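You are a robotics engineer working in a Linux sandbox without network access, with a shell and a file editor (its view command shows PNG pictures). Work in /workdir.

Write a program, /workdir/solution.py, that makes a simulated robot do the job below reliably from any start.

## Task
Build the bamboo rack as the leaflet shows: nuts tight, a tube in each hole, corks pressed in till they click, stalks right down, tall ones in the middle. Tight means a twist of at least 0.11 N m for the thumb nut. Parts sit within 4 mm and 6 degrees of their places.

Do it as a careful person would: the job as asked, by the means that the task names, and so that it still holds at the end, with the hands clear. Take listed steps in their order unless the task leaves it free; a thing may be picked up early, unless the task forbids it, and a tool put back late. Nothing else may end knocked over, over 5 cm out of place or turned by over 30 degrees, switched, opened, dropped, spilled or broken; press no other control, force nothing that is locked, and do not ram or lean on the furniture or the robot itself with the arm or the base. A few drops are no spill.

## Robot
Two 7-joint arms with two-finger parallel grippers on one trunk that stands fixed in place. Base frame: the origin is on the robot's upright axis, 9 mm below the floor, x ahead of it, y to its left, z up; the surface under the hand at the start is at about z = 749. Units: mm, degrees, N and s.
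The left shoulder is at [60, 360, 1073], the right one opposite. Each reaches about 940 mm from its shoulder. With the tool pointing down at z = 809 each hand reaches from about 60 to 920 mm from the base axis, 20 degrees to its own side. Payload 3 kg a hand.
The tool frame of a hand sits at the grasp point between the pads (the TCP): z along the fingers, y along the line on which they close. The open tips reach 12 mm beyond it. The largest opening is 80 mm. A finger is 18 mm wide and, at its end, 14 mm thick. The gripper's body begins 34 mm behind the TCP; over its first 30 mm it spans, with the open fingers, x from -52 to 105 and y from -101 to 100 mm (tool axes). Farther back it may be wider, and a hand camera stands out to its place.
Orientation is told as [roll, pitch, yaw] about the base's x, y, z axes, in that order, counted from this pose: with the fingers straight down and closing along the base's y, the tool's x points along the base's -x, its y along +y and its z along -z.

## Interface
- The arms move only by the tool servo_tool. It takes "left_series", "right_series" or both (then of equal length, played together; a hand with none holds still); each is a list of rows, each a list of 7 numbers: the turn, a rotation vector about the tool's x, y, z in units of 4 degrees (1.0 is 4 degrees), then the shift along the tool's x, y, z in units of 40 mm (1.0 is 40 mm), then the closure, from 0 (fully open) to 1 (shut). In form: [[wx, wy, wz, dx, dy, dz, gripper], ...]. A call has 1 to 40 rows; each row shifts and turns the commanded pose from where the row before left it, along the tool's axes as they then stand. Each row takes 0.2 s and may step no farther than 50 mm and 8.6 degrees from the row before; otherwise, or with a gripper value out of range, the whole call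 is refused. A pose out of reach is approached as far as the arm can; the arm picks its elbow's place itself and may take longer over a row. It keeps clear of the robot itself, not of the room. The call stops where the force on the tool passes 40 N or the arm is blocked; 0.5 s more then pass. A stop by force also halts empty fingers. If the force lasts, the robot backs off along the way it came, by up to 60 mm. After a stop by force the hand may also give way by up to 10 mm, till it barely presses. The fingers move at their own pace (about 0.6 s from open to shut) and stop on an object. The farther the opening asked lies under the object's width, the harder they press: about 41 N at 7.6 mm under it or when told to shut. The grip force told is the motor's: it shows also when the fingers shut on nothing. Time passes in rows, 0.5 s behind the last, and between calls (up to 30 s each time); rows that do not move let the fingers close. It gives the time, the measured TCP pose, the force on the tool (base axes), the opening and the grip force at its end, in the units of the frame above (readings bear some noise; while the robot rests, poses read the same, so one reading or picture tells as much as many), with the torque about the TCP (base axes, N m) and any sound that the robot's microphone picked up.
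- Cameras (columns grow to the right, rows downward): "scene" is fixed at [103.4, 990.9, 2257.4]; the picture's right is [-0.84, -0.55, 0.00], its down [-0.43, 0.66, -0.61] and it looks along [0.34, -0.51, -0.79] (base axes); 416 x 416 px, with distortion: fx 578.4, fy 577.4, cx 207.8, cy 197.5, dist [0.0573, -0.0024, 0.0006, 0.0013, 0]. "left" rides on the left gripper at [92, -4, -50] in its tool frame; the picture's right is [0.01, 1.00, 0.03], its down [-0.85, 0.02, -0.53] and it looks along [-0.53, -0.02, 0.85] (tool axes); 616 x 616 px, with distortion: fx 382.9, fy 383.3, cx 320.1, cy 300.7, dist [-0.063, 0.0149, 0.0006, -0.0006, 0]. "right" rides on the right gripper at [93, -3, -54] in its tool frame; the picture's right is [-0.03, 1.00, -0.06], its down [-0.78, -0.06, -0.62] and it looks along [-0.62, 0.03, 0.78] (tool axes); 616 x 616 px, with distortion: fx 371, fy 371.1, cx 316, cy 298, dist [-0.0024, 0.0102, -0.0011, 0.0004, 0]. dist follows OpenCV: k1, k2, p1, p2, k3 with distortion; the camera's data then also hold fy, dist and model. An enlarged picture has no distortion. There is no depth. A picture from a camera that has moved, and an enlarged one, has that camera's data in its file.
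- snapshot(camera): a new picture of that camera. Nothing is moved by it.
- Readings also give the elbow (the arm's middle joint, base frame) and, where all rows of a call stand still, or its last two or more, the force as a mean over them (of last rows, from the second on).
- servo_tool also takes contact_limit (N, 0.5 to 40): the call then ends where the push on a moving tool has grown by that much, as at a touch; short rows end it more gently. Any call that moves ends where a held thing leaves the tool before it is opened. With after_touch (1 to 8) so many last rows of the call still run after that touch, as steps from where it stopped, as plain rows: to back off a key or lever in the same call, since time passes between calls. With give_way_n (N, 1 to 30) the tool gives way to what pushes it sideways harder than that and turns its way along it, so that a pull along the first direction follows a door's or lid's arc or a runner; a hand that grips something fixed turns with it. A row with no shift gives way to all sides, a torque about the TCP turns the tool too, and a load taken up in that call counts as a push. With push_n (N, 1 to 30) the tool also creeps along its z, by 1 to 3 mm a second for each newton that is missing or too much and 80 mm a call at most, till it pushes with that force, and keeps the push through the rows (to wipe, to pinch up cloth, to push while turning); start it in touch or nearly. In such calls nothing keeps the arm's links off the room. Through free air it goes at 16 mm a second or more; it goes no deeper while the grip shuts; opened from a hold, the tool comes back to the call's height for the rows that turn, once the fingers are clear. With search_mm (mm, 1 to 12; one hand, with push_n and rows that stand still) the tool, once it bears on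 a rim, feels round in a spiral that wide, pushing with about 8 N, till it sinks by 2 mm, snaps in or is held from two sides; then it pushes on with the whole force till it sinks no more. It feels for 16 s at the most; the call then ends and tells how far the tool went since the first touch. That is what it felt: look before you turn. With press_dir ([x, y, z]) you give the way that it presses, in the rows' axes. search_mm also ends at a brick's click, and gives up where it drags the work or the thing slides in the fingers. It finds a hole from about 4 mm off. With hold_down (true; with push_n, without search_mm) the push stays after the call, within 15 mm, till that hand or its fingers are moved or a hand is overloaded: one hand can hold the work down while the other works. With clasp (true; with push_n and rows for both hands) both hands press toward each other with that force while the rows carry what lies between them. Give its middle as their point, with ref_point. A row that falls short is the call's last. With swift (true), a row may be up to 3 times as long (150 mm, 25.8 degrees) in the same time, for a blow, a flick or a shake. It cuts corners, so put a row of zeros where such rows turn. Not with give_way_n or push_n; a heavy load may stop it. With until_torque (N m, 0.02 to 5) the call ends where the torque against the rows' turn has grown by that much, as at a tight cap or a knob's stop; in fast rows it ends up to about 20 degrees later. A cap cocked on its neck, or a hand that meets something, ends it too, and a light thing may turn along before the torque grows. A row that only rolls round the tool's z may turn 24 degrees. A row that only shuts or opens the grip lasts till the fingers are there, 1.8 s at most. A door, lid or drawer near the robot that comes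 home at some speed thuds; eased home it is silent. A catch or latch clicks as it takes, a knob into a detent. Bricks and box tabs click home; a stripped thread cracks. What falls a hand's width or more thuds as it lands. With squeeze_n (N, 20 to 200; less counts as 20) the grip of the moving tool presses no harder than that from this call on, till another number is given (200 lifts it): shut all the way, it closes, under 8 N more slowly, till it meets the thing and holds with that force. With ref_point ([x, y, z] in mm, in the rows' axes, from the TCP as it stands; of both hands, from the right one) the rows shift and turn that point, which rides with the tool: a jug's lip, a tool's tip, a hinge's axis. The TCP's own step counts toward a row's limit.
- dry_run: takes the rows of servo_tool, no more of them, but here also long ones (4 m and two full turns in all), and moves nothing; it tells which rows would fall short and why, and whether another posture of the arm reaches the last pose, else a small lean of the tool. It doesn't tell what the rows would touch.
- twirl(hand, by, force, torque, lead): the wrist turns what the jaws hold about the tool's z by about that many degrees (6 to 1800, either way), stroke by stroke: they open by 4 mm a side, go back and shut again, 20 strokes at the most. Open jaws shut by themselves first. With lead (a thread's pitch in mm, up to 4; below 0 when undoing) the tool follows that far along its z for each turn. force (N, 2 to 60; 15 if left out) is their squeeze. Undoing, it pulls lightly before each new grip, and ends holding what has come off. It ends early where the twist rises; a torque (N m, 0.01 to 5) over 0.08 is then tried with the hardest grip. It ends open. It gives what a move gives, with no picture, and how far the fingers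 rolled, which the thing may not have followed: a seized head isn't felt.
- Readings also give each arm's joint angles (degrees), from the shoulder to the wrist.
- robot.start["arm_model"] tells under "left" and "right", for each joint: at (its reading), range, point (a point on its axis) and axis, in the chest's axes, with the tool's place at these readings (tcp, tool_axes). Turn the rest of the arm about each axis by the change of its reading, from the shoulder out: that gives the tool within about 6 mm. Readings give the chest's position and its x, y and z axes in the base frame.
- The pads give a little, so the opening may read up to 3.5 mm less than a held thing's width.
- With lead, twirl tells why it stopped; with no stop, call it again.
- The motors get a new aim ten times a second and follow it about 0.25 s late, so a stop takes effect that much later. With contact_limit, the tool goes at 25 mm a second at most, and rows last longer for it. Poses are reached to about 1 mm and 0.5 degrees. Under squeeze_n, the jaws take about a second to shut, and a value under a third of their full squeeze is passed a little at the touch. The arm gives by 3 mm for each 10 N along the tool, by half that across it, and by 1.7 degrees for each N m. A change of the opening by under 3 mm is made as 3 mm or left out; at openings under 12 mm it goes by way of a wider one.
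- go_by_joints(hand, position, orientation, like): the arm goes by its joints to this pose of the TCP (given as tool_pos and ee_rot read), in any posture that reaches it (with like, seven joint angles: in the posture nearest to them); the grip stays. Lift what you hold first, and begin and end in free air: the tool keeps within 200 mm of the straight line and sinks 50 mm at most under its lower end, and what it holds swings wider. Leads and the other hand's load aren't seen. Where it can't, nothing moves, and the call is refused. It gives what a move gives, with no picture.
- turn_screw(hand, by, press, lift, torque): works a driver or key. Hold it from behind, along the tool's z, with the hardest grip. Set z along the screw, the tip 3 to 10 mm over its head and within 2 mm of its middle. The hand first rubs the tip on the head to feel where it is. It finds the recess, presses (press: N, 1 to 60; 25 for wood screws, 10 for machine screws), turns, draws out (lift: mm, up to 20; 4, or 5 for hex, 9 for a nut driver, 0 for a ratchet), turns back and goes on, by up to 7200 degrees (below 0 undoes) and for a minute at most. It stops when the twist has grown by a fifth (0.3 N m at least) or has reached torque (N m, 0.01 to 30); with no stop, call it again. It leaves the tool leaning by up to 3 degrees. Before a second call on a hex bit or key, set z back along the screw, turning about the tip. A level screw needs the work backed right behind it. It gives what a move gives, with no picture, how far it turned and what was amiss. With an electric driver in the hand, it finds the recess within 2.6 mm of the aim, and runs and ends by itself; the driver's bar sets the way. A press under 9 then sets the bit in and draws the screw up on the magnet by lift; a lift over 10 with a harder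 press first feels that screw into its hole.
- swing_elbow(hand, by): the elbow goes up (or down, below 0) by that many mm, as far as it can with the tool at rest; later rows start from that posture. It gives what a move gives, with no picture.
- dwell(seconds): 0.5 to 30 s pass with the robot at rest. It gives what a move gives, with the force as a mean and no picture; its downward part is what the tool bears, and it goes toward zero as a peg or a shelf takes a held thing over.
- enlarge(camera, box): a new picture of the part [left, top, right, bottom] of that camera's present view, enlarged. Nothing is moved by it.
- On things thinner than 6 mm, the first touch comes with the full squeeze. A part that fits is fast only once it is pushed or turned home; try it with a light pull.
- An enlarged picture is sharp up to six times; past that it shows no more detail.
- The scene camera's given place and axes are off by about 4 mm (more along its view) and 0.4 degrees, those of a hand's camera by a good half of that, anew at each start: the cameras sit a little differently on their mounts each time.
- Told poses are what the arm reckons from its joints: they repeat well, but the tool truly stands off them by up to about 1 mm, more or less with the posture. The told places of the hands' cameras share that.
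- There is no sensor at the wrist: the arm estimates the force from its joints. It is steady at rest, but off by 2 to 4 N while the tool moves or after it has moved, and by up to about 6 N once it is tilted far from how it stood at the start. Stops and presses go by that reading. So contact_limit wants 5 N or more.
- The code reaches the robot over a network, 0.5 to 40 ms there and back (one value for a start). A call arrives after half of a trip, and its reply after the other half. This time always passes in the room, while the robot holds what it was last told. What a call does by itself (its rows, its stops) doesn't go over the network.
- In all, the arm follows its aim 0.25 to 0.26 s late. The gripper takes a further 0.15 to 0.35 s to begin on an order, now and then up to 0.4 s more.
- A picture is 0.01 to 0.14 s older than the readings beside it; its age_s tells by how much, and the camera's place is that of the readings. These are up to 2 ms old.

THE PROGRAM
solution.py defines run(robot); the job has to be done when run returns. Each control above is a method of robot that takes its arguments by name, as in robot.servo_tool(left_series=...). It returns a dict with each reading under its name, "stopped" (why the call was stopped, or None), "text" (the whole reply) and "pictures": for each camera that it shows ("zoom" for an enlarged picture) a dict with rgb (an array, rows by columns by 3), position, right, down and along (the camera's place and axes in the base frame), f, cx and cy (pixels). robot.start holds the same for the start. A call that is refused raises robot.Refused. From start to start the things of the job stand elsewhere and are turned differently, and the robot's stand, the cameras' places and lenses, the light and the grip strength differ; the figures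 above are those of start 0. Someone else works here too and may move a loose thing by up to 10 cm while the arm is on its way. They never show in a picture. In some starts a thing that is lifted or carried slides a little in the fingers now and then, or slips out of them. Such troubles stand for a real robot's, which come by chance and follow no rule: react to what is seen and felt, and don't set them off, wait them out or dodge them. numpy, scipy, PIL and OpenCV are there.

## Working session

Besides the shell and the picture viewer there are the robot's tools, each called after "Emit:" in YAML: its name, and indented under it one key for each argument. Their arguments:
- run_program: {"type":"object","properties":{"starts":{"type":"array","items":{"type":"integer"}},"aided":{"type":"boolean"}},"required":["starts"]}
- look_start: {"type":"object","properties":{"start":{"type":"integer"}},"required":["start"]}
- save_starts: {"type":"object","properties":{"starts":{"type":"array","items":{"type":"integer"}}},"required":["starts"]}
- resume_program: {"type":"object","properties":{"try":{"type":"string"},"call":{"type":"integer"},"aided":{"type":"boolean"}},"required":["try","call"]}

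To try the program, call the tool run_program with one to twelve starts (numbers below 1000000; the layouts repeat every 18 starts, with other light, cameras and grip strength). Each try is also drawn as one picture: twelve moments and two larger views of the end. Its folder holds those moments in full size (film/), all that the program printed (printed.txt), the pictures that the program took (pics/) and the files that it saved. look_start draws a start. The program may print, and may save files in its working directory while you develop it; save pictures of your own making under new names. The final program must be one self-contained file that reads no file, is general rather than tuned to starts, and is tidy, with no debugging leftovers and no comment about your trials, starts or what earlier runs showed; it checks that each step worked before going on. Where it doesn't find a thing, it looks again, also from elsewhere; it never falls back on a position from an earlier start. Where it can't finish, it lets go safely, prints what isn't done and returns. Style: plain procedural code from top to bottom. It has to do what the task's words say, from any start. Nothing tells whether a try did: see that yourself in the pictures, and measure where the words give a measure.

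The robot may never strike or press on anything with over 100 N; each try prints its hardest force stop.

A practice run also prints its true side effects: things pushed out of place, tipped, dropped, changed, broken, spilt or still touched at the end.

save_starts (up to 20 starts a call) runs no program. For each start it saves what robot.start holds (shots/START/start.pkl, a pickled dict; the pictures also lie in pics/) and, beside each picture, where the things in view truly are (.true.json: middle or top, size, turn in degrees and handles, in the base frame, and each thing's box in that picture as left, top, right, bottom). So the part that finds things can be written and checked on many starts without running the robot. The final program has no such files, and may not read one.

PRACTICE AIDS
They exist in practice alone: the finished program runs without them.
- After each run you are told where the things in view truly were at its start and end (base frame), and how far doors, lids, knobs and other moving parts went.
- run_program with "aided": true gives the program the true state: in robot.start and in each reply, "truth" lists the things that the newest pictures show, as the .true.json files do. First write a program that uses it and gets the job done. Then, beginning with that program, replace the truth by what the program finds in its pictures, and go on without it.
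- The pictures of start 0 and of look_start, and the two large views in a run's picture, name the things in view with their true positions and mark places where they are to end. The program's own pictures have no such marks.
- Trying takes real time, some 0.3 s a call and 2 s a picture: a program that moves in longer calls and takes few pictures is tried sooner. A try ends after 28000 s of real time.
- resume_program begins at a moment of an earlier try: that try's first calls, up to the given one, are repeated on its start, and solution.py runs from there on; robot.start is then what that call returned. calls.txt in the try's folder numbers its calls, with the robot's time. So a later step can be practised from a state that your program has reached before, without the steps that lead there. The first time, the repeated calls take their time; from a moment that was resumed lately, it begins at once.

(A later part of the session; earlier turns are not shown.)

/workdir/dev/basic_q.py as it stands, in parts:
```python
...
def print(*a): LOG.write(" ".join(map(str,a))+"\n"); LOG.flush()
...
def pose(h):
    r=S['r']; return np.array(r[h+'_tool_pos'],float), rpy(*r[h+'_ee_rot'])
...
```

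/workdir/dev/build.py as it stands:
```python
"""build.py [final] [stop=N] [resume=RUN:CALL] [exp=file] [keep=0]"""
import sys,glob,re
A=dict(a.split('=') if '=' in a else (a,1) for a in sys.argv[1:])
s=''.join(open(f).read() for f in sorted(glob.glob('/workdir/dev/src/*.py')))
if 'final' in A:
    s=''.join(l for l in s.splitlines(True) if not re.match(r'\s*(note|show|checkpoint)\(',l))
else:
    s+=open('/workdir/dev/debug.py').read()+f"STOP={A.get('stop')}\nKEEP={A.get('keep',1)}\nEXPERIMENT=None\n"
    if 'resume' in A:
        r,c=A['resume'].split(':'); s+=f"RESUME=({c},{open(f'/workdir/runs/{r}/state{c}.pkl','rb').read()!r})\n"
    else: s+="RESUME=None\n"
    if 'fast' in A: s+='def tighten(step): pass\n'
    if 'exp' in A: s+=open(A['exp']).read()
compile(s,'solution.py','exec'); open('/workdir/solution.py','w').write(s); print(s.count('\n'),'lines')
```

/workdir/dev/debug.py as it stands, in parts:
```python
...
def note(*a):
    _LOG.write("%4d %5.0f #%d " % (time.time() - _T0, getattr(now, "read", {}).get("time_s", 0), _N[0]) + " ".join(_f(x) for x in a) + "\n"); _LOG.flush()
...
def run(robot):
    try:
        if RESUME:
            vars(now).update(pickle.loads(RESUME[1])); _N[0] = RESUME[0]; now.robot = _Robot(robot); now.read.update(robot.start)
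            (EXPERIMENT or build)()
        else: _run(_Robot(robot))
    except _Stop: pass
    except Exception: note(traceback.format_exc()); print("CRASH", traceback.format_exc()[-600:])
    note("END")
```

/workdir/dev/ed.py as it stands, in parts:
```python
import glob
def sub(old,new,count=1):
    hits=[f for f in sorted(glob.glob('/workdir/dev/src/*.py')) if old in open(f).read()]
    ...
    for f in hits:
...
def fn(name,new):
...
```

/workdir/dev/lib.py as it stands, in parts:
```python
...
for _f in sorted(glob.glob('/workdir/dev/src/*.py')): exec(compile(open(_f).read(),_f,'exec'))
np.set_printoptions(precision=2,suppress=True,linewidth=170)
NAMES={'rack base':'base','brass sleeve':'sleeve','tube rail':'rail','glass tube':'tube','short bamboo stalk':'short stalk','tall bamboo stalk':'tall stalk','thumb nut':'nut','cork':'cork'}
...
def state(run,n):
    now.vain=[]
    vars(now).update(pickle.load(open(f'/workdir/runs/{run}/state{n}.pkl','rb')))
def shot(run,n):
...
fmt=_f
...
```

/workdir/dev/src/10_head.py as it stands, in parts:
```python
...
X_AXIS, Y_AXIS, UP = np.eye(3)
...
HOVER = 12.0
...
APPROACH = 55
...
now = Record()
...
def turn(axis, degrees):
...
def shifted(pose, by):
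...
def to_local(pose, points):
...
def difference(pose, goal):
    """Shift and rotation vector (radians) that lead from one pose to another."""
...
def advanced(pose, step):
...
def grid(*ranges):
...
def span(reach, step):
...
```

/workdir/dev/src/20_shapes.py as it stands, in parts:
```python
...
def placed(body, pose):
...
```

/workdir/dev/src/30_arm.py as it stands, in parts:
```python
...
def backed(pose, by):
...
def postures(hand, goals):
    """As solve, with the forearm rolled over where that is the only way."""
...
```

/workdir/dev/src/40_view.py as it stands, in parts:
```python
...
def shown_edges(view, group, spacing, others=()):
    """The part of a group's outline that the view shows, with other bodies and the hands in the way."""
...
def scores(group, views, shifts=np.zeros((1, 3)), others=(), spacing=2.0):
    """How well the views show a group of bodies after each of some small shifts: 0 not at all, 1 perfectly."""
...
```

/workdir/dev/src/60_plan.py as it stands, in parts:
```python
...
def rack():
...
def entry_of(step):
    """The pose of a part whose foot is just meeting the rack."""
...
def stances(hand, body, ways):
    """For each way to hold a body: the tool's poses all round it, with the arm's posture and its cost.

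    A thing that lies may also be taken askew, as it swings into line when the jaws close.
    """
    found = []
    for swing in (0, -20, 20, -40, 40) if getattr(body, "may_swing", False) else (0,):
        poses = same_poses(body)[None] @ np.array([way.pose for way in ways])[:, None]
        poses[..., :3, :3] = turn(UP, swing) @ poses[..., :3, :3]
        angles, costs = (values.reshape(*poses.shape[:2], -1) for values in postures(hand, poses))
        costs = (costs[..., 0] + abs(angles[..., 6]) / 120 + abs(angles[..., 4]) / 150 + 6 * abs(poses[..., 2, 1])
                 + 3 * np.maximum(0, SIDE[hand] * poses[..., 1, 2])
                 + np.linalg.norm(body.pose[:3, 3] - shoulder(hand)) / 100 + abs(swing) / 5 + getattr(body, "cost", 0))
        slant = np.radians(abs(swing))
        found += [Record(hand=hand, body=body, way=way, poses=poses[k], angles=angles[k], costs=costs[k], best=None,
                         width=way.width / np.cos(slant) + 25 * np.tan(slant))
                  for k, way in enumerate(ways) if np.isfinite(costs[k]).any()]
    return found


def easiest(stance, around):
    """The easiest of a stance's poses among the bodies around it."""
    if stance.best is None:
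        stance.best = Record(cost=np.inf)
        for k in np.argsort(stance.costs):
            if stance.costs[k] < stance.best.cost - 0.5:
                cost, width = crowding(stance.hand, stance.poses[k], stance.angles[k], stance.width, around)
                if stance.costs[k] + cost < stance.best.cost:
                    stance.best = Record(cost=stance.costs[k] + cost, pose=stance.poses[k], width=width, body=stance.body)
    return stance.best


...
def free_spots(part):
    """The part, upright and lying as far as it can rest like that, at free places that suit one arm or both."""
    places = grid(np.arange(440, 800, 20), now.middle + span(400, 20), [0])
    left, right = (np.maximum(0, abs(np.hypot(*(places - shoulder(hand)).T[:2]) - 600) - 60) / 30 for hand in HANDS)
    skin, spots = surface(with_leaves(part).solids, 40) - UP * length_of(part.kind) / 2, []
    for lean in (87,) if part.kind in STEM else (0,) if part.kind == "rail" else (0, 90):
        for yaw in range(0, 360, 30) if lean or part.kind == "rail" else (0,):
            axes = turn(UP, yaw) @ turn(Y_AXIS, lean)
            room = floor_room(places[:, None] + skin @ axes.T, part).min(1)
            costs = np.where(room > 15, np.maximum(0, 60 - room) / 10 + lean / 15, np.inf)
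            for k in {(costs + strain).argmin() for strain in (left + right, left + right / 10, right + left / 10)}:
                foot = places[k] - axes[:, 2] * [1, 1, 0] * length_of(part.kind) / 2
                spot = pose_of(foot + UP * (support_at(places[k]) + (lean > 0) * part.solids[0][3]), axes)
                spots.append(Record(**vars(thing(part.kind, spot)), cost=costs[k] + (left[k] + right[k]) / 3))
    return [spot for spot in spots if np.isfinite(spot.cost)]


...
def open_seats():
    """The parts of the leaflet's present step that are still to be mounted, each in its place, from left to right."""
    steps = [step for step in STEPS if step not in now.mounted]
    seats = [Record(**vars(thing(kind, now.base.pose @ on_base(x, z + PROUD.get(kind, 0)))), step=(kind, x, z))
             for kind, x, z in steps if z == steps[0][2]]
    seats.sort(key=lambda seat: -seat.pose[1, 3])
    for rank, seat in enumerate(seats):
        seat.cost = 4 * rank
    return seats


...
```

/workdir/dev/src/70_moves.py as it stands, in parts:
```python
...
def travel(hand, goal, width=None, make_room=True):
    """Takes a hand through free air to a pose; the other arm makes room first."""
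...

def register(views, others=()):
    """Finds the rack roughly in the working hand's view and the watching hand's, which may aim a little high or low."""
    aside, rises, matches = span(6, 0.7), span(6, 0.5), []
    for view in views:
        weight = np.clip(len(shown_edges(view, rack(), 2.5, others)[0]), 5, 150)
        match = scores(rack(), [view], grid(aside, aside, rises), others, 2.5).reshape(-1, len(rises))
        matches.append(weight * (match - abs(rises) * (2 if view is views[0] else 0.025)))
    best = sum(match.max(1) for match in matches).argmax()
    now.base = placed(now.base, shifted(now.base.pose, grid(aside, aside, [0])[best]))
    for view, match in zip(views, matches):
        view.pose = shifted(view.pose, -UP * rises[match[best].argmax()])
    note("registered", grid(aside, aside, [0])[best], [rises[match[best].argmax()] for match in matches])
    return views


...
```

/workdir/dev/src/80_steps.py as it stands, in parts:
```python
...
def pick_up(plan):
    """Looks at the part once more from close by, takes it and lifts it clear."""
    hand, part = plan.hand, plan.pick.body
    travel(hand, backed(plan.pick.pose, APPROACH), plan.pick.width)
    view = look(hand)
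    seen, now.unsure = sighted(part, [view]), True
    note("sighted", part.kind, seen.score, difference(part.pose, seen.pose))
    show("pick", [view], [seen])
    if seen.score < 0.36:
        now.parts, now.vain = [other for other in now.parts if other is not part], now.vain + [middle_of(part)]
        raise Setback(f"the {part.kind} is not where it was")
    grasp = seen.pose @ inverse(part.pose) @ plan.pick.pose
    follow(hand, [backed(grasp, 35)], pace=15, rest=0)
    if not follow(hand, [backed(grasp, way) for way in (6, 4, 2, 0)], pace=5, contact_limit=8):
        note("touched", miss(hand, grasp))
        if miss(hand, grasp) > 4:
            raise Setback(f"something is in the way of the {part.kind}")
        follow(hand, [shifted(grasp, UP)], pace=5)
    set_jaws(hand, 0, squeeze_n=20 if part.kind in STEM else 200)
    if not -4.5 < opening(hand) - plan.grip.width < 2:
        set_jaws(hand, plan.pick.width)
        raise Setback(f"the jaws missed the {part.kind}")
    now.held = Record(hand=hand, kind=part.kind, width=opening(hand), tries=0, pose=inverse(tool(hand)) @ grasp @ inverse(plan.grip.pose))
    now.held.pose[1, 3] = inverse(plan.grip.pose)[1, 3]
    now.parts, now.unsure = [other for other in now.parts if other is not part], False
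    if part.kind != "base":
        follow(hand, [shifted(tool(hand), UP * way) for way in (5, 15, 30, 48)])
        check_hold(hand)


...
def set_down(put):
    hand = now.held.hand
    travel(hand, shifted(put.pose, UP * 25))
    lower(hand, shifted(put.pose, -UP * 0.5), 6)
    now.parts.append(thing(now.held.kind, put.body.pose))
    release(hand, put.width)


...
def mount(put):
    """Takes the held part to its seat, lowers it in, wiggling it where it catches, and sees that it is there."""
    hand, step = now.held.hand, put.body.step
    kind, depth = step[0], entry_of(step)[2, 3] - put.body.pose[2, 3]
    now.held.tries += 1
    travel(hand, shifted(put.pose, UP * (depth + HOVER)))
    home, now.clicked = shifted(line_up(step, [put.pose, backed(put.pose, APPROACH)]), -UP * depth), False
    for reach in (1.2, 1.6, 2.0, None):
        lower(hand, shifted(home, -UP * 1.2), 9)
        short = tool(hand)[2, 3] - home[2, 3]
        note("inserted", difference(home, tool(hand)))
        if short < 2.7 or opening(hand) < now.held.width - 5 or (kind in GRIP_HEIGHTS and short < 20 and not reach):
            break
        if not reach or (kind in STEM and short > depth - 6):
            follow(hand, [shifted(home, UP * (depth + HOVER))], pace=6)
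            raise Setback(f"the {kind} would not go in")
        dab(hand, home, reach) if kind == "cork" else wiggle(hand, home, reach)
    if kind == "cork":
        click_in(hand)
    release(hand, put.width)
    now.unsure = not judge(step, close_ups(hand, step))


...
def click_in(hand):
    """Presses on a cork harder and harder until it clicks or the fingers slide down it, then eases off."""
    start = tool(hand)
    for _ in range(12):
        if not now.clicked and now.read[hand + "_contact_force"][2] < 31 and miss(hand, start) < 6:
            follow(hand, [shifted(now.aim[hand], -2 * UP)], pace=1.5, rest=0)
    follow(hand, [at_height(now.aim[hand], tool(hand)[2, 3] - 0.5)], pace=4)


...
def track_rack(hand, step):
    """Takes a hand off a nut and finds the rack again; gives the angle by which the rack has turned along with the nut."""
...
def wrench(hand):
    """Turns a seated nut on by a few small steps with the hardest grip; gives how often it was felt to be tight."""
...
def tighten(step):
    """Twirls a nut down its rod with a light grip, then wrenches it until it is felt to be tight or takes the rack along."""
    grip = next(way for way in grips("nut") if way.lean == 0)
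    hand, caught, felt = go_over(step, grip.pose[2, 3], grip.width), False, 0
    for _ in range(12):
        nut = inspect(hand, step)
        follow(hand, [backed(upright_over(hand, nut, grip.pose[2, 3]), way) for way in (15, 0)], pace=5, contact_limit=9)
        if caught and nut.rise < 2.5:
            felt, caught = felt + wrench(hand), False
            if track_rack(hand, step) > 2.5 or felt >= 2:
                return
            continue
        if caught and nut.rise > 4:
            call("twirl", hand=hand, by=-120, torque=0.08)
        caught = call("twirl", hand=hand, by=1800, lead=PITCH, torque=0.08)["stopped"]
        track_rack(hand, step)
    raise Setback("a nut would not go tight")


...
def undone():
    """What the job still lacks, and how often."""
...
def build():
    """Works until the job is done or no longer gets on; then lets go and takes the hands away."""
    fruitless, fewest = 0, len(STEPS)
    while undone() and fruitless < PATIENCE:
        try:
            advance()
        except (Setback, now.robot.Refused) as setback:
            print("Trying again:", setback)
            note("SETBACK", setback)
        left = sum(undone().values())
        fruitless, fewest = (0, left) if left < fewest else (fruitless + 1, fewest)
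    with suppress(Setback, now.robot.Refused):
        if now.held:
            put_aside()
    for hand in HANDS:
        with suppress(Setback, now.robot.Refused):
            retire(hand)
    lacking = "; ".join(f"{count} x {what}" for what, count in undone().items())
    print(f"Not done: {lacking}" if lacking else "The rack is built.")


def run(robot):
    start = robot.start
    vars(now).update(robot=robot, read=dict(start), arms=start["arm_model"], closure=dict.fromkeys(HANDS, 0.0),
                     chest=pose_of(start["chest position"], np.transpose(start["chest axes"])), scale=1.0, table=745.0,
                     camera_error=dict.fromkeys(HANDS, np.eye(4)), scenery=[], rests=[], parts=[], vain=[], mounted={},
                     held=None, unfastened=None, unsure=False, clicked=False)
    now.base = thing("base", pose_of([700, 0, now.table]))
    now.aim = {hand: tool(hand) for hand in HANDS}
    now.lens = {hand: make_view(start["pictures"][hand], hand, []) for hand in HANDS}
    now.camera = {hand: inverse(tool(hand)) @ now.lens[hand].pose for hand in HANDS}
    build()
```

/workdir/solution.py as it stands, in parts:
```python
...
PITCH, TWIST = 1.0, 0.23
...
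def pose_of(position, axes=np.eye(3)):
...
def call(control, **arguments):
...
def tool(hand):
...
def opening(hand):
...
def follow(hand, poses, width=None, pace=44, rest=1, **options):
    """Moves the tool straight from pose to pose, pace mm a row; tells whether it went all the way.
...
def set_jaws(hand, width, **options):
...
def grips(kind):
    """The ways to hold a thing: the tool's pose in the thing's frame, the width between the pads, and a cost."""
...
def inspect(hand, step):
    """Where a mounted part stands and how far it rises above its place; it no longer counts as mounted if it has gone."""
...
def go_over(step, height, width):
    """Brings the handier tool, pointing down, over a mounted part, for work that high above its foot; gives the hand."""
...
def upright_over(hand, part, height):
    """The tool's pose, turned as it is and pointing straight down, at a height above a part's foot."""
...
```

```bash
cd /workdir/dev; cat > _e.py <<'E'
from ed import *
fn('register','''def true_up(view, others, sideways):
    """Turns a view a little so that it shows the rack at the right height, and with sideways also at the right place."""
    shifts = grid(span(5, 0.5), span(7, 0.5), [0])
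    for _ in range(2):
        points = shown_edges(view, rack(), 2.5, others)[0]
        match = scores(rack(), [view], shifts @ view.pose[:3, :3].T, others, 2.5) - 0.025 * np.linalg.norm(shifts, axis=1)
        if len(points) > 20:
            right, down, _ = shifts[match.argmax()] / to_local(view.pose, points)[:, 2].mean()
            view.pose = view.pose @ advanced(np.eye(4), np.array([0, 0, 0, down, -right * sideways, 0]))
            note("trued", shifts[match.argmax()][:2], float(match.max())) if abs(shifts[match.argmax()]).max() > 1 else None


def register(views, others=()):
    """Finds the rack roughly in the working hand's view and the watching hand's, whose aim may be a little off."""
    shifts, start = grid(span(6, 0.5), span(6, 0.5), [0]), now.base
    match = scores(rack(), views[:1], shifts, others)
    plain = match.max() > 0.55 and len(shown_edges(views[0], rack(), 2.0, others)[0]) > 200
    if plain:
        now.base = placed(start, shifted(start.pose, shifts[match.argmax()]))
    for view in views[1:]:
        true_up(view, others, plain)
    if not plain:
        now.base = placed(start, shifted(start.pose, shifts[scores(rack(), views, shifts, others).argmax()]))
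    note("registered", plain, float(match.max()), difference(start.pose, now.base.pose)[:2])
    return views
''')
sub('''def easiest(stance, around):''','''def gateway(body, pose):
    """From where the tool comes to its pose at a body: from above at a place that is to be filled, else from behind."""
    return shifted(pose, UP * body.hover) if hasattr(body, "hover") else backed(pose, APPROACH)


def easiest(stance, around):''')
sub('''                if stance.costs[k] + cost < stance.best.cost:
''','''                better = stance.costs[k] + cost < stance.best.cost
                if better and np.isfinite(postures(stance.hand, gateway(stance.body, stance.poses[k]))[1][0]):
''')
sub('''    for rank, seat in enumerate(seats):
        seat.cost = 4 * rank''','''    for rank, seat in enumerate(seats):
        seat.cost, seat.hover = 4 * rank, entry_of(seat.step)[2, 3] - seat.pose[2, 3] + HOVER''')
sub('cost=costs[k] + (left[k] + right[k]) / 3))','cost=costs[k] + (left[k] + right[k]) / 3, hover=25))')
sub('''    travel(hand, shifted(put.pose, UP * 25))''','''    travel(hand, gateway(put.body, put.pose))''')
sub('''    travel(hand, shifted(put.pose, UP * (depth + HOVER)))''','''    travel(hand, gateway(put.body, put.pose))''')
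sub('''    kind, depth = step[0], entry_of(step)[2, 3] - put.body.pose[2, 3]''','''    kind, depth = step[0], put.body.hover - HOVER''')
sub('''    travel(hand, backed(plan.pick.pose, APPROACH), plan.pick.width)''','''    travel(hand, gateway(part, plan.pick.pose), plan.pick.width)''')
# variety after setbacks
sub('''    A thing that lies may also be taken askew, as it swings into line when the jaws close.
''','''    A thing that lies may also be taken askew, as it swings into line when the jaws close.
    After setbacks the costs are shuffled a little, so that other ways get their turn.
''')
sub('''        slant = np.radians(abs(swing))''','''        costs += now.chance.random((len(ways), 1)) * min(1.5 * now.setbacks, 8)
        slant = np.radians(abs(swing))''')
sub('''            note("SETBACK", setback)
        left = sum(undone().values())
        fruitless, fewest = (0, left) if left < fewest else (fruitless + 1, fewest)''','''            note("SETBACK", setback)
            now.setbacks += 1
        fruitless += 1
        if sum(undone().values()) < fewest:
            fruitless, now.setbacks, fewest = 0, 0, sum(undone().values())''')
sub('unsure=False, clicked=False)','unsure=False, clicked=False, setbacks=0, chance=np.random.default_rng(0))')
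# wrench
sub('''            felt, caught = felt + wrench(hand), False
            if track_rack(hand, step) > 2.5 or felt >= 2:''','''            felt, caught = felt + wrench(hand) ** 2, False
            if track_rack(hand, step) > 2.5 or felt >= 4:''')
sub('''    for _ in range(12):
        nut = inspect''','''    for _ in range(14):
        nut = inspect''')
E
python3 _e.py; sed -i 's/^    now.vain=\[\]$/    pass/; s/^np.set_printoptions/now.vain=[]; now.setbacks=0; now.chance=np.random.default_rng(0)\n&/' lib.py
sed -i 's/            vars(now).update(pickle.loads(RESUME\[1\]))/            vars(now).update(vain=[], setbacks=0, chance=np.random.default_rng(0)); vars(now).update(pickle.loads(RESUME[1]))/' debug.py
cat > _t.py <<'E'
import lib
from lib import *
for run in ('026_start43','026_start38','024_start52'):
    out=[]; lib.note=lambda *a: out.append(('t' if a[0]=='trued' else '')+' '.join(fmt(x) for x in a[1:])+(';' if a[0]!='trued' else '')); t=time.time(); n=0
    for f in sorted(glob.glob(f'/workdir/runs/{run}/d*_align.jpg')):
        V,B=shot(run,int(os.path.basename(f)[1:4])); register(V,[B[0]]); n+=1
    print(run,(time.time()-t)/n,' '.join(out))
E
python3 _t.py
```

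```text
026_start43 0.1411728858947754 True 0.88 [0 0]; True 0.86 [-1 0]; False 0 [0 0]; t[0.5 4.5] 0.49 True 0.83 [0 -0.5];
026_start38 0.1775821237003102 True 0.84 [0.5 -1]; True 0.87 [0 -1]; False 0 [0.5 0]; True 0.68 [-0.5 0]; True 0.7 [0.5 0]; True 0.78 [0 -1]; True 0.74 [0 0.5]; True 0.73 [0.5 -1]; True 0.66 [0 0]; True 0.62 [0 -0.5]; True 0.61 [0 0]; True 0.62 [-0.5 0]; True 0.68 [0 -0.5]; True 0.79 [0 0.5]; False 0.45 [0 0]; False 0.36 [0 -0.5]; False 0 [-0.5 0.5];
024_start52 0.18861491680145265 True 0.92 [0 -0.5]; t[1 2] 0.79 True 0.91 [0.5 -0.5]; t[1 -2.5] 0.75 t[0 -2.5] 0.72 False 0 [0 0.5]; t[1 2] 0.65 True 0.84 [0 0]; False 0.09 [0.5 0.5]; True 0.81 [-0.5 0]; False 0.31 [2 -0.5]; t[0.5 1.5] 0.72 True 0.81 [0.5 -0.5]; True 0.79 [1 -1]; True 0.74 [0.5 0]; True 0.59 [0 0.5]; True 0.69 [0.5 0.5]; True 0.71 [0.5 0]; True 0.68 [-1 0]; True 0.69 [0 0]; True 0.7 [0 0]; False 0.66 [0.5 0]; False 0.63 [0 0]; False 0 [0 0]; False 0.48 [0 0];
```

```bash
cd /workdir/dev
python3 build.py
```

```text
2018 lines
```

Emit:
run_program:
  starts: [58,67,68,69]

```text
start 58: the program ran to its end; ended at 1420 s after 647 calls; force stops 0; side effects: none; picture: runs/030_start58/film.png
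truly, at the start (base frame, mm): rack base middle [701.0, 97.0, 776.0], turned 151.0 degrees; brass sleeve middle [570.0, 253.0, 756.0], turned -124.0 degrees; brass sleeve middle [736.0, 347.0, 763.0], turned -30.0 degrees; tube rail middle [701.0, 414.0, 753.0], turned 84.0 degrees; glass tube middle [791.0, 575.0, 745.0], turned 1.0 degrees; glass tube middle [860.0, 429.0, 779.0], turned -23.0 degrees; glass tube middle [783.0, 370.0, 787.0], turned -161.0 degrees; glass tube middle [817.0, 206.0, 745.0], turned 0.0 degrees; short bamboo stalk middle [826.0, -69.0, 746.0], turned 119.0 degrees; tall bamboo stalk middle [786.0, -143.0, 750.0], turned -123.0 degrees; tall bamboo stalk middle [843.0, -298.0, 746.0], turned -30.0 degrees; short bamboo stalk middle [748.0, -186.0, 750.0], turned 65.0 degrees; thumb nut middle [580.0, -77.0, 738.0], turned 169.0 degrees; thumb nut middle [627.0, -209.0, 746.0], turned -129.0 degrees; cork middle [656.0, -72.0, 742.0], turned 12.0 degrees; cork middle [703.0, -184.0, 749.0], turned -92.0 degrees
truly, at the end (base frame, mm): rack base middle [663.0, 73.0, 776.0], turned 113.0 degrees; brass sleeve middle [621.0, 174.0, 776.0], turned -141.0 degrees; brass sleeve middle [706.0, -30.0, 776.0], turned -78.0 degrees; tube rail middle [663.0, 72.0, 804.0], turned -67.0 degrees; glass tube middle [672.0, 49.0, 790.0], turned 24.0 degrees; glass tube middle [654.0, 95.0, 790.0], turned -52.0 degrees; glass tube middle [635.0, 140.0, 790.0], turned 166.0 degrees; glass tube middle [692.0, 4.0, 790.0], turned 78.0 degrees; short bamboo stalk middle [691.0, 4.0, 834.0], turned 180.0 degrees; tall bamboo stalk middle [672.0, 50.0, 850.0], turned -146.0 degrees; tall bamboo stalk middle [654.0, 95.0, 850.0], turned 139.0 degrees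; short bamboo stalk middle [634.0, 140.0, 834.0], turned -22.0 degrees; thumb nut middle [620.0, 174.0, 814.0], turned -5.0 degrees; thumb nut middle [706.0, -29.0, 814.0], turned 41.0 degrees; cork middle [672.0, 49.0, 839.0], turned -115.0 degrees; cork middle [692.0, 4.0, 839.0], turned -87.0 degrees
The rack is built.

start 67: the program ran to its end; ended at 1587 s after 803 calls; force stops 0; side effects: none; picture: runs/030_start67/film.png
truly, at the start (base frame, mm): rack base middle [754.0, -42.0, 778.0], turned -58.0 degrees; brass sleeve middle [695.0, 401.0, 765.0], turned -18.0 degrees; brass sleeve middle [639.0, 384.0, 765.0], turned -58.0 degrees; tube rail middle [729.0, 305.0, 755.0], turned -100.0 degrees; glass tube middle [877.0, 384.0, 789.0], turned -32.0 degrees; glass tube middle [818.0, 320.0, 789.0], turned 140.0 degrees; glass tube middle [808.0, 262.0, 789.0], turned -68.0 degrees; glass tube middle [761.0, 184.0, 789.0], turned 170.0 degrees; short bamboo stalk middle [777.0, -206.0, 748.0], turned -103.0 degrees; tall bamboo stalk middle [821.0, -314.0, 749.0], turned -129.0 degrees; tall bamboo stalk middle [800.0, -465.0, 747.0], turned 129.0 degrees; short bamboo stalk middle [751.0, -405.0, 749.0], turned -1.0 degrees; thumb nut middle [594.0, -244.0, 748.0], turned 95.0 degrees; thumb nut middle [598.0, -348.0, 748.0], turned 112.0 degrees; cork middle [654.0, -295.0, 751.0], turned 13.0 degrees; cork middle [716.0, -320.0, 751.0], turned -71.0 degrees
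truly, at the end (base frame, mm): rack base middle [652.0, -16.0, 778.0], turned -90.0 degrees; brass sleeve middle [652.0, -127.0, 778.0], turned -64.0 degrees; brass sleeve middle [651.0, 95.0, 778.0], turned -83.0 degrees; tube rail middle [652.0, -16.0, 806.0], turned -90.0 degrees; glass tube middle [652.0, -90.0, 793.0], turned -83.0 degrees; glass tube middle [653.0, -41.0, 793.0], turned 99.0 degrees; glass tube middle [652.0, 57.0, 793.0], turned -141.0 degrees; glass tube middle [651.0, 9.0, 793.0], turned 139.0 degrees; short bamboo stalk middle [652.0, 57.0, 836.0], turned 148.0 degrees; tall bamboo stalk middle [651.0, 9.0, 853.0], turned -162.0 degrees; tall bamboo stalk middle [652.0, -41.0, 853.0], turned 67.0 degrees; short bamboo stalk middle [651.0, -90.0, 836.0], turned -117.0 degrees; thumb nut middle [653.0, -127.0, 817.0], turned -13.0 degrees; thumb nut middle [651.0, 96.0, 817.0], turned 25.0 degrees; cork middle [651.0, 9.0, 842.0], turned 73.0 degrees; cork middle [652.0, -90.0, 842.0], turned -27.0 degrees
Trying again: the cork would not go in
Trying again: the cork would not line up
Trying again: the cork would not line up
Trying again: the cork would not line up
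Trying again: the tall stalk slipped out
The rack is built.

start 68: the program ran to its end; ended at 1704 s after 866 calls; force stops 1, the hardest at 40 N; side effects: none; picture: runs/030_start68/film.png
truly, at the start (base frame, mm): rack base middle [665.0, 19.0, 782.0], turned 145.0 degrees; brass sleeve middle [821.0, 210.0, 761.0], turned -77.0 degrees; brass sleeve middle [604.0, 171.0, 769.0], turned 85.0 degrees; tube rail middle [661.0, 290.0, 759.0], turned -88.0 degrees; glass tube middle [800.0, 456.0, 785.0], turned -144.0 degrees; glass tube middle [788.0, 341.0, 793.0], turned -16.0 degrees; glass tube middle [748.0, 264.0, 793.0], turned -151.0 degrees; glass tube middle [751.0, 205.0, 793.0], turned -178.0 degrees; short bamboo stalk middle [815.0, -181.0, 832.0], turned -67.0 degrees; tall bamboo stalk middle [860.0, -229.0, 756.0], turned -172.0 degrees; tall bamboo stalk middle [891.0, -367.0, 752.0], turned 112.0 degrees; short bamboo stalk middle [834.0, -272.0, 832.0], turned 4.0 degrees; thumb nut middle [619.0, -205.0, 751.0], turned 24.0 degrees; thumb nut middle [697.0, -334.0, 751.0], turned -2.0 degrees; cork middle [759.0, -138.0, 748.0], turned 93.0 degrees; cork middle [752.0, -244.0, 755.0], turned 68.0 degrees
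truly, at the end (base frame, mm): rack base middle [634.0, -8.0, 782.0], turned 96.0 degrees; brass sleeve middle [644.0, -119.0, 782.0], turned -115.0 degrees; brass sleeve middle [623.0, 103.0, 782.0], turned 83.0 degrees; tube rail middle [633.0, -9.0, 810.0], turned -85.0 degrees; glass tube middle [640.0, -84.0, 797.0], turned 160.0 degrees; glass tube middle [636.0, -33.0, 797.0], turned -54.0 degrees; glass tube middle [631.0, 16.0, 797.0], turned 179.0 degrees; glass tube middle [626.0, 65.0, 797.0], turned 172.0 degrees; short bamboo stalk middle [640.0, -83.0, 841.0], turned -18.0 degrees; tall bamboo stalk middle [636.0, -33.0, 857.0], turned 118.0 degrees; tall bamboo stalk middle [631.0, 16.0, 857.0], turned 122.0 degrees; short bamboo stalk middle [627.0, 65.0, 841.0], turned -75.0 degrees; thumb nut middle [623.0, 103.0, 821.0], turned 169.0 degrees; thumb nut middle [645.0, -119.0, 821.0], turned 152.0 degrees; cork middle [636.0, -33.0, 846.0], turned 117.0 degrees; cork middle [631.0, 16.0, 846.0], turned 118.0 degrees
Trying again: the cork would not go in
The rack is built.

start 69: the program ran to its end; ended at 1474 s after 642 calls; force stops 0; side effects: none; picture: runs/030_start69/film.png
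truly, at the start (base frame, mm): rack base middle [752.0, 315.0, 782.0], turned 15.0 degrees; brass sleeve middle [496.0, 670.0, 769.0], turned 94.0 degrees; brass sleeve middle [532.0, 599.0, 769.0], turned -101.0 degrees; tube rail middle [629.0, 578.0, 759.0], turned 102.0 degrees; glass tube middle [663.0, 691.0, 793.0], turned -113.0 degrees; glass tube middle [752.0, 663.0, 793.0], turned -179.0 degrees; glass tube middle [678.0, 585.0, 793.0], turned -125.0 degrees; glass tube middle [801.0, 566.0, 785.0], turned 132.0 degrees; short bamboo stalk middle [804.0, 92.0, 752.0], turned 127.0 degrees; tall bamboo stalk middle [848.0, 33.0, 849.0], turned -129.0 degrees; tall bamboo stalk middle [888.0, -155.0, 752.0], turned 4.0 degrees; short bamboo stalk middle [852.0, -52.0, 833.0], turned -24.0 degrees; thumb nut middle [666.0, 32.0, 751.0], turned 97.0 degrees; thumb nut middle [675.0, -40.0, 751.0], turned 145.0 degrees; cork middle [743.0, 105.0, 747.0], turned 88.0 degrees; cork middle [727.0, -2.0, 755.0], turned -13.0 degrees
truly, at the end (base frame, mm): rack base middle [715.0, 315.0, 782.0], turned 43.0 degrees; brass sleeve middle [632.0, 239.0, 782.0], turned 42.0 degrees; brass sleeve middle [797.0, 391.0, 782.0], turned -131.0 degrees; tube rail middle [715.0, 315.0, 811.0], turned 43.0 degrees; glass tube middle [733.0, 332.0, 797.0], turned -143.0 degrees; glass tube middle [697.0, 298.0, 797.0], turned 164.0 degrees; glass tube middle [769.0, 367.0, 797.0], turned -145.0 degrees; glass tube middle [660.0, 263.0, 797.0], turned 111.0 degrees; short bamboo stalk middle [660.0, 263.0, 841.0], turned 62.0 degrees; tall bamboo stalk middle [733.0, 331.0, 858.0], turned -109.0 degrees; tall bamboo stalk middle [698.0, 298.0, 858.0], turned 173.0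 degrees; short bamboo stalk middle [769.0, 366.0, 841.0], turned -94.0 degrees; thumb nut middle [797.0, 391.0, 821.0], turned 95.0 degrees; thumb nut middle [633.0, 238.0, 821.0], turned 140.0 degrees; cork middle [769.0, 367.0, 847.0], turned 113.0 degrees; cork middle [733.0, 332.0, 847.0], turned 22.0 degrees
Trying again: the short stalk is not where it was
The rack is built.
```

```bash
cd /workdir; cp -r dev/src /workdir/src_030; python3 dev/sm.py 030 | cut -c1-330 | sed -E 's/ h[0-9]+//'
```

```text
== 030_start58 [survey 29] s0.88 [slid 0.87 [1.3 #56] 
#56 sleeve L l0 s0.88 m0.89/0.86/0.86 i0.1 p0.87/-0.1 
#77 sleeve L l-30 s0.73(2,1) m0.87/0.88/0.88 i0.4 p0.82/0.4 
#98 rail L l0 s0.95 m0.89/0.63/0.65 i0.2 p0.84/0.2 
#122 nut L l0 s0.77 m0.53/0.82/0.85 i1.7 p0.61/6.0 p0.61/6.2 tw950 T0.71(-2,2,-0.1) p0.65/2.7 tw900 T0.72(-2,3,-0.4) p0.70/0.4 tw486! T0.80(-3,2,0.1) p0.60/0.0 q0.34 q0.39 T0.82 
#179 nut R l0 s0.76 m0.65/0.77/0.75 i1.0 p0.59/5.8 p0.63/6.3 tw1020 T0.90 p0.67/2.6 tw900 T0.89(-0,-2,-1.1) p0.66/0.5 tw389! T0.87 p0.67/-0.1 q0.04 q0.03 q0.01 q0.21 q0.01 T0.85 p0.67/-0.1 tw1! T0.85 p0.62/-0.1 q0.18 q0.04 q0.16 q0.07 q0.02 T0.85 p0.65/-0.1 tw39! T0.84 p0.67/-0.3 q0.24 q0.13 q0.22 q-0.03 q0.01 T0.79(10,4,-6.
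#281 tube L l0 s0.74 m0.69/0.83/0.84 i-1.0 p0.69/-0.7 
#302 tube L l-15 s0.51(2,1) m0.67/0.73/0.74 i0.6 p0.64/-0.6 
#319 tube L l75 s0.67 m0.71/0.61/0.67 i-0.5 p0.79/-1.1 
#340 tube L l-60 RELAY s0.89 ~ 
#356 tube R l0 s0.71 m0.64/0.64/0.68 i-0.5 p0.69/-0.7 
#377 cork R l0 s0.90 m0.44/0.69/0.65 i4.5#394 i0.1#419 <snap #424> p0.85/0.6 
#429 cork R l0 s0.89 m0.56/0.68/0.59 i0.4 <snap #448> p0.86/0.7 
#453 cork L l30 s0.91 m0.56/0.67/0.68 i0.6 <snap #481> p0.76/0.5 
#486 cork R l0 s0.91 m0.47/0.64/0.50 i4.6#503 i1.9#526 <snap #530> p0.81/0.1 
#535 short stalk R l90 s0.76 m0.74/0.71/0.85 i2.0 p0.60/-1.8 
#559 tall stalk R l75 s0.79 m0.69/0.67/0.81 i1.1 p0.67/-1.3 
#579 tall stalk R l75 s0.74 m0.50/0.49/0.66 m0.68/0.60/0.78 i0.2 p0.68/-1.6 
#605 short stalk R l110 RELAY s0.73 ~ 
#621 short stalk R l-75 s0.78(-2,2) m0.71/0.56/0.65 i-0.3 p0.58/-1.8 
END real 1936 sim 1420

== 030_start67 [survey 29] s0.90 [slid 0.89 [2.07 #56] 
#56 sleeve L l0 s0.86 m0.88/0.83/0.84 i56.8#73 i0.4#75 p0.87/0.3 
#79 sleeve L l0 s0.85 m0.82/0.90/0.90 i0.1 p0.90/0.3 
#100 tube L l0 RELAY s0.66 
#112 rail L l0 s0.94 m0.70/0.82/0.85 i0.9 p0.80/0.8 
#136 nut R l0 s0.79 m0.61/0.79/0.78 i-0.0 p0.72/5.5 p0.68/5.3 tw1020 T0.74 p0.76/2.0 tw857! T0.78 p0.69/0.3 q0.07 q0.12 q0.15 q0.19 q0.24 T0.78 p0.72/0.1 tw1! T0.78 p0.70/0.1 q0.35 q0.36 T0.78 
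#206 nut R l0 s0.79 m0.73/0.76/0.71 i0.5 p0.70/5.1 p0.62/4.7 tw1030 T0.84 p0.68/1.2 tw868! T0.83(0,-2,-0.2) p0.63/-0.2 q0.16 q0.25 q0.20 q0.30 T0.81 
#255 tube L l0 s0.76 m0.72/0.78/0.84 i-0.7 p0.74/-0.3 
#276 tube L l0 s0.70 ~ m0.62/0.70/0.76 i-1.2 p0.71/-0.6 
#299 tube L l0 s0.65 m0.65/0.66/0.74 i-0.9 p0.72/-1.1 
#318 tube L l-15 s0.74 m0.55/0.60/0.68 i0.7 p0.65/-0.8 
#335 cork R l0 s0.90 ~ m0.63/0.63/0.68 i3.4#354 i5.2#379 i4.2#404 i3.0#429 [SETBACK the cork would not go in #430] m0.21/0.63/0.64 m0.17/0.68/0.70 m0.19/0.66/0.68 [SETBACK the cork would not line up #454] m0.17/0.67/0.67 m0.17/0.64/0.66 m0.16/0.66/0.65 [SETBACK the cork would not line up #480] m0.21/0.59/0.62 m0.19/0.60/0.67
#513 cork R l-15 s0.84 m0.63/0.59/0.60 i-0.5#528 <snap #535> p0.78/1.0 
#540 cork L l0 s0.81(-1,3) ~ m0.63/0.59/0.53 i0.1 <snap #565> p0.79/0.5 
#570 cork R l0 s0.90 ~ m0.58/0.63/0.54 i0.4 <snap #594> p0.82/0.2 
#599 cork R l0 s0.89 m0.54/0.67/0.54 i0.3 <snap #617> p0.80/0.3 
#622 short stalk R l90 s0.81 ~ m0.85/0.65/0.79 i-0.1 p0.56/-1.1 
#646 tall stalk R l90 RELAY s0.74 
#658 tall stalk R l75 s0.86 m0.62/0.50/0.74 i0.0 p0.61/-1.2 
#680 tall stalk R l-90 RELAY s0.78 [): the held thing left the tool; the commanded pose is now the measure #687] [SETBACK the tall stalk slipped out #687] [rack 0.82 <[652.6 #727] p0.02/103.5 p-0.01/39.0 [stock 2] 
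#727 short stalk R l90 RELAY s0.74 
#739 short stalk R l75 s0.79 m0.71/0.53/0.72 i-0.3 p0.54/-1.4 
#761 tall stalk R l-90 RELAY s0.77 
#773 tall stalk R l90 s0.80 ~ m0.73/0.62/0.78 i-0.3 p0.58/-1.3 
END real 2170 sim 1587

== 030_start68 [survey 29] s0.94 [slid 0.94 [-1.04 #56] 
#56 sleeve L l0 s0.85 m0.84/0.89/0.88 [FORCE 40 #73] i56.7#73 i56.3#75 i0.2#77 p0.86/-0.1 
#81 tube L l0 RELAY s0.72 
#95 sleeve L l0 s0.85 m0.80/0.92/0.91 i0.6 p0.86/-0.1 
#114 rail L l0 s0.94 m0.83/0.74/0.78 i0.5 p0.85/0.7 
#138 nut R l0 s0.78 m0.58/0.83/0.77 i0.9 p0.68/6.5 p0.67/6.5 tw1020 T0.89 p0.76/3.0 tw900 T0.88 p0.74/0.8 tw441! T0.86 p0.74/0.2 q-0.03 q-0.06 q0.04 q0.08 q0.12 T0.88 p0.73/0.2 tw2! T0.88 p0.72/0.2 q0.06 q-0.12 q0.12 q0.20 q0.27 T0.88 p0.68/0.3 tw0! T0.88 p0.67/0.0 q0.23 q0.05 q0.17 q0.13 q0.16 T0.89(-3,-1,-1.8) p0.66/-0.1 t
#261 nut R l0 s0.77 m0.69/0.87/0.86 i1.2 p0.73/6.2 p0.69/6.4 tw1030 T0.89 p0.58/2.9 tw900 T0.90(-0,-2,-0.5) p0.57/0.7 tw441! T0.90 p0.64/-0.0 q-0.07 q-0.04 q-0.01 q-0.04 q-0.01 T0.91 p0.64/-0.0 tw0! T0.91 p0.62/0.0 q0.22 q0.11 q0.24 q0.18 q0.10 T0.91 p0.60/-0.0 tw0! T0.92 p0.64/-0.0 q0.27 q0.09 q0.03 q0.03 q0.12 T0.91 p0.57/
#401 tube L l0 s0.85 ~ m0.67/0.80/0.81 i0.5 p0.72/-0.5 
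#424 tube L l0 s0.70 m0.60/0.76/0.82 i-1.0 p0.67/-0.6 
#443 tube L l0 s0.68 m0.61/0.69/0.76 i-0.5 p0.70/-0.8 
#462 tube L l0 s0.81 m0.64/0.69/0.76 i-0.5 p0.73/-0.8 
#481 cork R l0 s0.90 ~ m0.53/0.68/0.65 i4.4#500 i0.1#515 <snap #523> p0.86/0.7 
#528 cork R l0 s0.91 m0.52/0.67/0.60 i0.3 <snap #548> p0.86/0.3 
#553 cork R l-15 s0.89 m0.67/0.65/0.50 i3.9#566 i3.8#591 i-0.6#616 <snap #621> p0.82/0.3 
#626 cork R l45 s0.91 m0.73/0.61/0.52 i6.7#642 i5.2#667 i5.3#692 i5.3#717 [SETBACK the cork would not go in #718] m0.69/0.61/0.50(slid [1.14, 0.38, 1.9, -0.31, 6.85, -0.19]) m0.63/0.69/0.61 i0.3#733 <snap #738> p0.83/0.5 
#743 short stalk R l90 s0.69(-2,-2) m0.77/0.69/0.77 i1.2 p0.58/-2.0 
#768 short stalk R l75 s0.76 m0.72/0.65/0.81 i0.3 p0.62/-0.8 
#791 tall stalk R l-90 RELAY s0.80 
#803 tall stalk R l90 s0.82 ~ m0.71/0.60/0.75 i-0.1 p0.58/-1.2 
#830 tall stalk R l75 s0.74 ~ m0.74/0.56/0.73 m0.58/0.58/0.74 i0.4 p0.67/-1.3 
END real 2397 sim 1704

== 030_start69 [survey 29] s0.91 [slid 0.92 [-0.57 #56] 
#56 sleeve L l0 s0.86 m0.82/0.88/0.88 i0.5 p0.87/0.1 
#75 sleeve L l0 s0.89 m0.90/0.91/0.91 i0.4 p0.87/0.1 
#96 rail L l0 s0.94 m0.73/0.81/0.86 i8.6#114 i0.3#116 p0.80/0.3 
#120 nut L l0 s0.78 m0.61/0.86/0.85 i1.0 p0.65/6.0 p0.64/6.2 tw920 T0.74 p0.56/4.0 tw900 T0.72 p0.63/1.6 tw696! T0.85 p0.65/-0.1 q0.09 q0.16 q0.08 q0.21 q0.16 T0.86 p0.63/-0.1 tw0! T0.86 p0.63/-0.1 q0.31 q0.42 T0.85 
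#198 nut L l0 s0.79 m0.61/0.85/0.86 i1.8 p0.63/6.7 p0.63/6.9 tw950 T0.75 p0.65/4.6 tw900 T0.81 p0.66/2.1 tw636! T0.84 p0.62/0.2 q0.20 q0.29 q0.26 T0.83 
#256 tube L l0 s0.68 ~ m0.66/0.84/0.86 i-1.0 p0.71/-0.5 
#277 tube L l0 s0.74 m0.67/0.76/0.84 i-1.0 p0.73/-1.0 
#294 tube L l0 s0.74 m0.72/0.74/0.82 i-0.7 p0.70/-0.8 
#315 tube L l0 s0.72 m0.63/0.65/0.64 i0.5 p0.73/-0.6 
#332 cork L l0 s0.87 m0.43/0.62/0.69 i3.9#349 i-0.3#362 <snap #368> p0.63/0.8 
#373 cork L l0 s0.92 m0.51/0.64/0.57 i-0.2 <snap #394> p0.75/0.3 
#399 cork L l-30 s0.82 m0.59/0.62/0.55 i4.0#416 i-0.5#429 <snap #433> p0.80/0.5 
#438 cork R l-15 RELAY s0.90 
#452 cork L l0 ~ s0.86 m0.47/0.71/0.57 i-0.1 <snap #477> p0.74/-0.1 
#482 short stalk L l90 s0.70 ~ m0.66/0.55/0.69 i1.6 p0.62/-0.9 
#509 tall stalk L l75 s0.70(-2,3) m0.72/0.64/0.73 i-0.4 p0.68/-1.8 
#533 tall stalk R l75 s0.82(-3,-3) m0.72/0.56/0.70 i0.3 p0.69/-0.9 
#555 short stalk L l90 s0.08(1,4) [SETBACK the short stalk is not where it was #560] [rack 0.78 <[715.5 #600] p0.01/-1.4 [stock 1] 
#600 short stalk L l110 RELAY s0.77 
#612 short stalk L l-90 s0.76(2,-1) ~ ~ m0.62/0.63/0.68 i0.8 p0.70/-1.6 
END real 1869 sim 1474
```

```bash
cd /workdir; grep -E 'TQ|WHERE' runs/025_start38/log.txt | cut -c12-120; python3 dev/sm.py 030 | grep ' nut ' | sed -E 's/.*tw[0-9]{3}!//; s/ p0\.[0-9]+\/[-0-9.]+//g; s/T0\.[0-9]+/T/g; s/q0?//g' | sed -n '2p;5p;6p'
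```

```text
#198 WHERE twirled 0.72 [-1.04 0.33 0.07]
#200 TQ open [0.03 -0.06 0.11] [0.2 -0.8 26.1] [-1 -0.4 0.1] 29.8
#201 TQ shut [0.15 -0.05 0.13] [0.2 -0.8 26.1] [-0.9 -0.3 0.1] 18.6
#202 TQ 0 [0.17 -0.04 0.14] [0.1 -0.8 26.1] [-0.7 -0.1 0.1] 18.6
#203 TQ 3 [0.07 0 0.08] [0.1 -0.8 23.4] [-0.3 -0.5 0.4] 18.6
#204 TQ 6 [0.33 -0.13 0.1] [0.1 -0.8 20.2] [-1.6 -0.9 1.4] 18.6
#205 TQ 9 [0.05 -0.24 -0.01] [0.4 -0.7 17.3] [-0.8 -0.8 1.1] 18.6
#206 TQ 12 [0.25 -0.26 0.21] [0.4 -0.7 14.4] [-0.1 -0.3 1.1] 18.6
#207 TQ 15 [0.33 -0.08 0.17] [0.4 -0.7 11.2] [-1.6 -1.7 1.2] 18.6
#208 TQ 18 [0.13 -0.07 0.19] [0.3 -0.7 8.1] [0 0.9 1.2] 18.6
#210 TQ opened [0.06 -0.03 -0.02] [0.3 -0.7 8] [-0.9 -0.2 1.2] 30.8
#212 WHERE stroke 0.69 [0.15 -0 0.05]
#212 TQ open [0.06 -0.03 -0.02] [0.3 -0.7 8] [-0.9 -0.2 1.2] 30.8
#213 TQ shut [0.11 -0.05 -0.01] [0.3 -0.7 8] [-1.3 -0.4 1.3] 18.6
#214 TQ 0 [-0.08 -0.01 0] [0.3 -0.7 8.1] [-1.9 -0.9 2.2] 18.6
#215 TQ 3 [0.05 -0.1 0.26] [0.4 -0.6 5.4] [-0.2 -1.2 1.2] 18.6
#216 TQ 6 [0.12 -0.08 0.39] [0.4 -0.7 2.2] [0.6 -0.3 0.3] 18.6
#217 TQ 9 [0.23 0.08 0.3] [0.6 -0.4 -0.7] [0.1 -1.5 0.6] 18.6
#218 TQ 12 [0.26 -0.08 0.27] [0.6 -0.5 -3.8] [2 -0.9 1.2] 18.6
#219 TQ 15 [0.38 -0.11 0.27] [0.4 -0.6 -6.6] [2.1 -3 1.2] 18.8
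#220 TQ 18 [0.13 -0.29 0.23] [0.6 -0.7 -9.9] [0.7 -0.7 1.4] 18.8
#222 TQ opened [0.15 -0.18 0.08] [0.6 -0.7 -10.4] [-0.6 -1 1.5] 30.8
#224 WHERE stroke 0.71 [-8.88 -2.47 -4.75]
#224 TQ open [0.15 -0.18 0.08] [0.6 -0.7 -10.4] [-0.6 -1 1.5] 30.8
#225 TQ shut [0.13 -0.17 0.16] [0.6 -0.7 -10.2] [-1.3 -1.6 2.3] 18.8
#226 TQ 0 [0.07 -0.11 0.2] [0.6 -0.7 -10.1] [-3.2 -3.3 8.3] 18.8
#227 TQ 3 [0.14 0.08 0.32] [0.7 -0.7 -12.5] [-2.4 -3.8 8.3] 19
#228 TQ 6 [0.16 0.04 0.36] [0.8 -0.6 -15.6] [-2.9 -3 7.5] 19.4
#229 TQ 9 [0.15 -0.14 0.19] [0.9 -0.3 -18.9] [-0.3 -0.9 6.7] 19.6
#230 TQ 12 [-0.04 -0.06 0.19] [1 -0.7 -21.9] [0.7 -0.2 6.6] 19.6
#231 TQ 15 [0.11 -0.16 0.08] [0.8 -0.6 -25] [-2.3 -2.6 5.3] 19.8
#232 TQ 18 [0.04 -0.12 -0.05] [0.9 -0.4 -28] [-2 -2.9 5.3] 19.8
#234 TQ opened [0.31 -0.35 -0.04] [1 -0.3 -28.2] [-1 -1.2 0.8] 30.8
#236 WHERE stroke 0.69 [-0.73 0.19 -0.18]
#239 WHERE again 0.77 [-0.13 -0.11 0.06]
 T .04 .03 .01 .21 .01 T tw1! T .18 .04 .16 .07 .02 T tw39! T .24 .13 .22 -0.03 .01 T(10,4,-6.0) 
 T -0.03 -0.06 .04 .08 .12 T tw2! T .06 -0.12 .12 .20 .27 T tw0! T .23 .05 .17 .13 .16 T(-3,-1,-1.8) tw29! T .17 .14 .22 .09 .24 T(-11,-3,-5.7) 
 T -0.07 -0.04 -0.01 -0.04 -0.01 T tw0! T .22 .11 .24 .18 .10 T tw0! T .27 .09 .03 .03 .12 T tw0! T .16 .12 .10 -0.07 -0.05 T tw11! T .16 .24 .25 T 
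```

```bash
cd /workdir/dev; ls ../runs/030_start68/state1[3-9]*; cat > x4.py <<'E'
def EXPERIMENT():
    step=now.unfastened
    grip = next(way for way in grips("nut") if way.lean == 0)
    hand = go_over(step, grip.pose[2, 3], grip.width)
    q=lambda: float(now.read[hand+'_wrist_torque'][2])
    def yaws():
        T=now.read['truth']; T=T['things'] if isinstance(T,dict) else T
        n=min([t for t in T if t['name']=='thumb nut'],key=lambda t:np.linalg.norm(np.array(t['centre'])-tool(hand)[:3,3])); b=[t for t in T if t['name']=='rack base'][0]
        return '%d/%d'%(n['yaw']-b['yaw'],b['yaw'])
    for k in range(10):
        set_jaws(hand,19); follow(hand,[now.aim[hand]@pose_of(0,turn(UP,3.5))]); a=q(); set_jaws(hand,30); note('AIR',a,a-q())
    for k in range(4):
        nut=inspect(hand,step)
        follow(hand, [backed(upright_over(hand, nut, grip.pose[2, 3]), way) for way in (15, 0)], pace=5, contact_limit=9)
        if k and r['stopped']: break
        r=call("twirl", hand=hand, by=1800, lead=PITCH, torque=0.08); track_rack(hand,step)
    for k in range(14):
        out=[yaws(),q()]; set_jaws(hand,0,squeeze_n=200); out+=['|',yaws(),q(),opening(hand)]
        for j in range(2):
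            follow(hand,[now.aim[hand]@pose_of(0,turn(UP,3.5))]); out+=['|',yaws(),q(),opening(hand)]
        a=q(); set_jaws(hand,30); note('NUT',*out,'DROP',a-q())
E
python3 build.py resume=030_start68:$(ls ../runs/030_start68/state1[5-6]* | head -1 | grep -o '[0-9]*.pkl' | tr -dc 0-9) exp=x4.py; grep -o '^RESUME=([0-9]*' ../solution.py
```

```text
../runs/030_start68/state138.pkl
../runs/030_start68/state159.pkl
2039 lines
RESUME=(159
```

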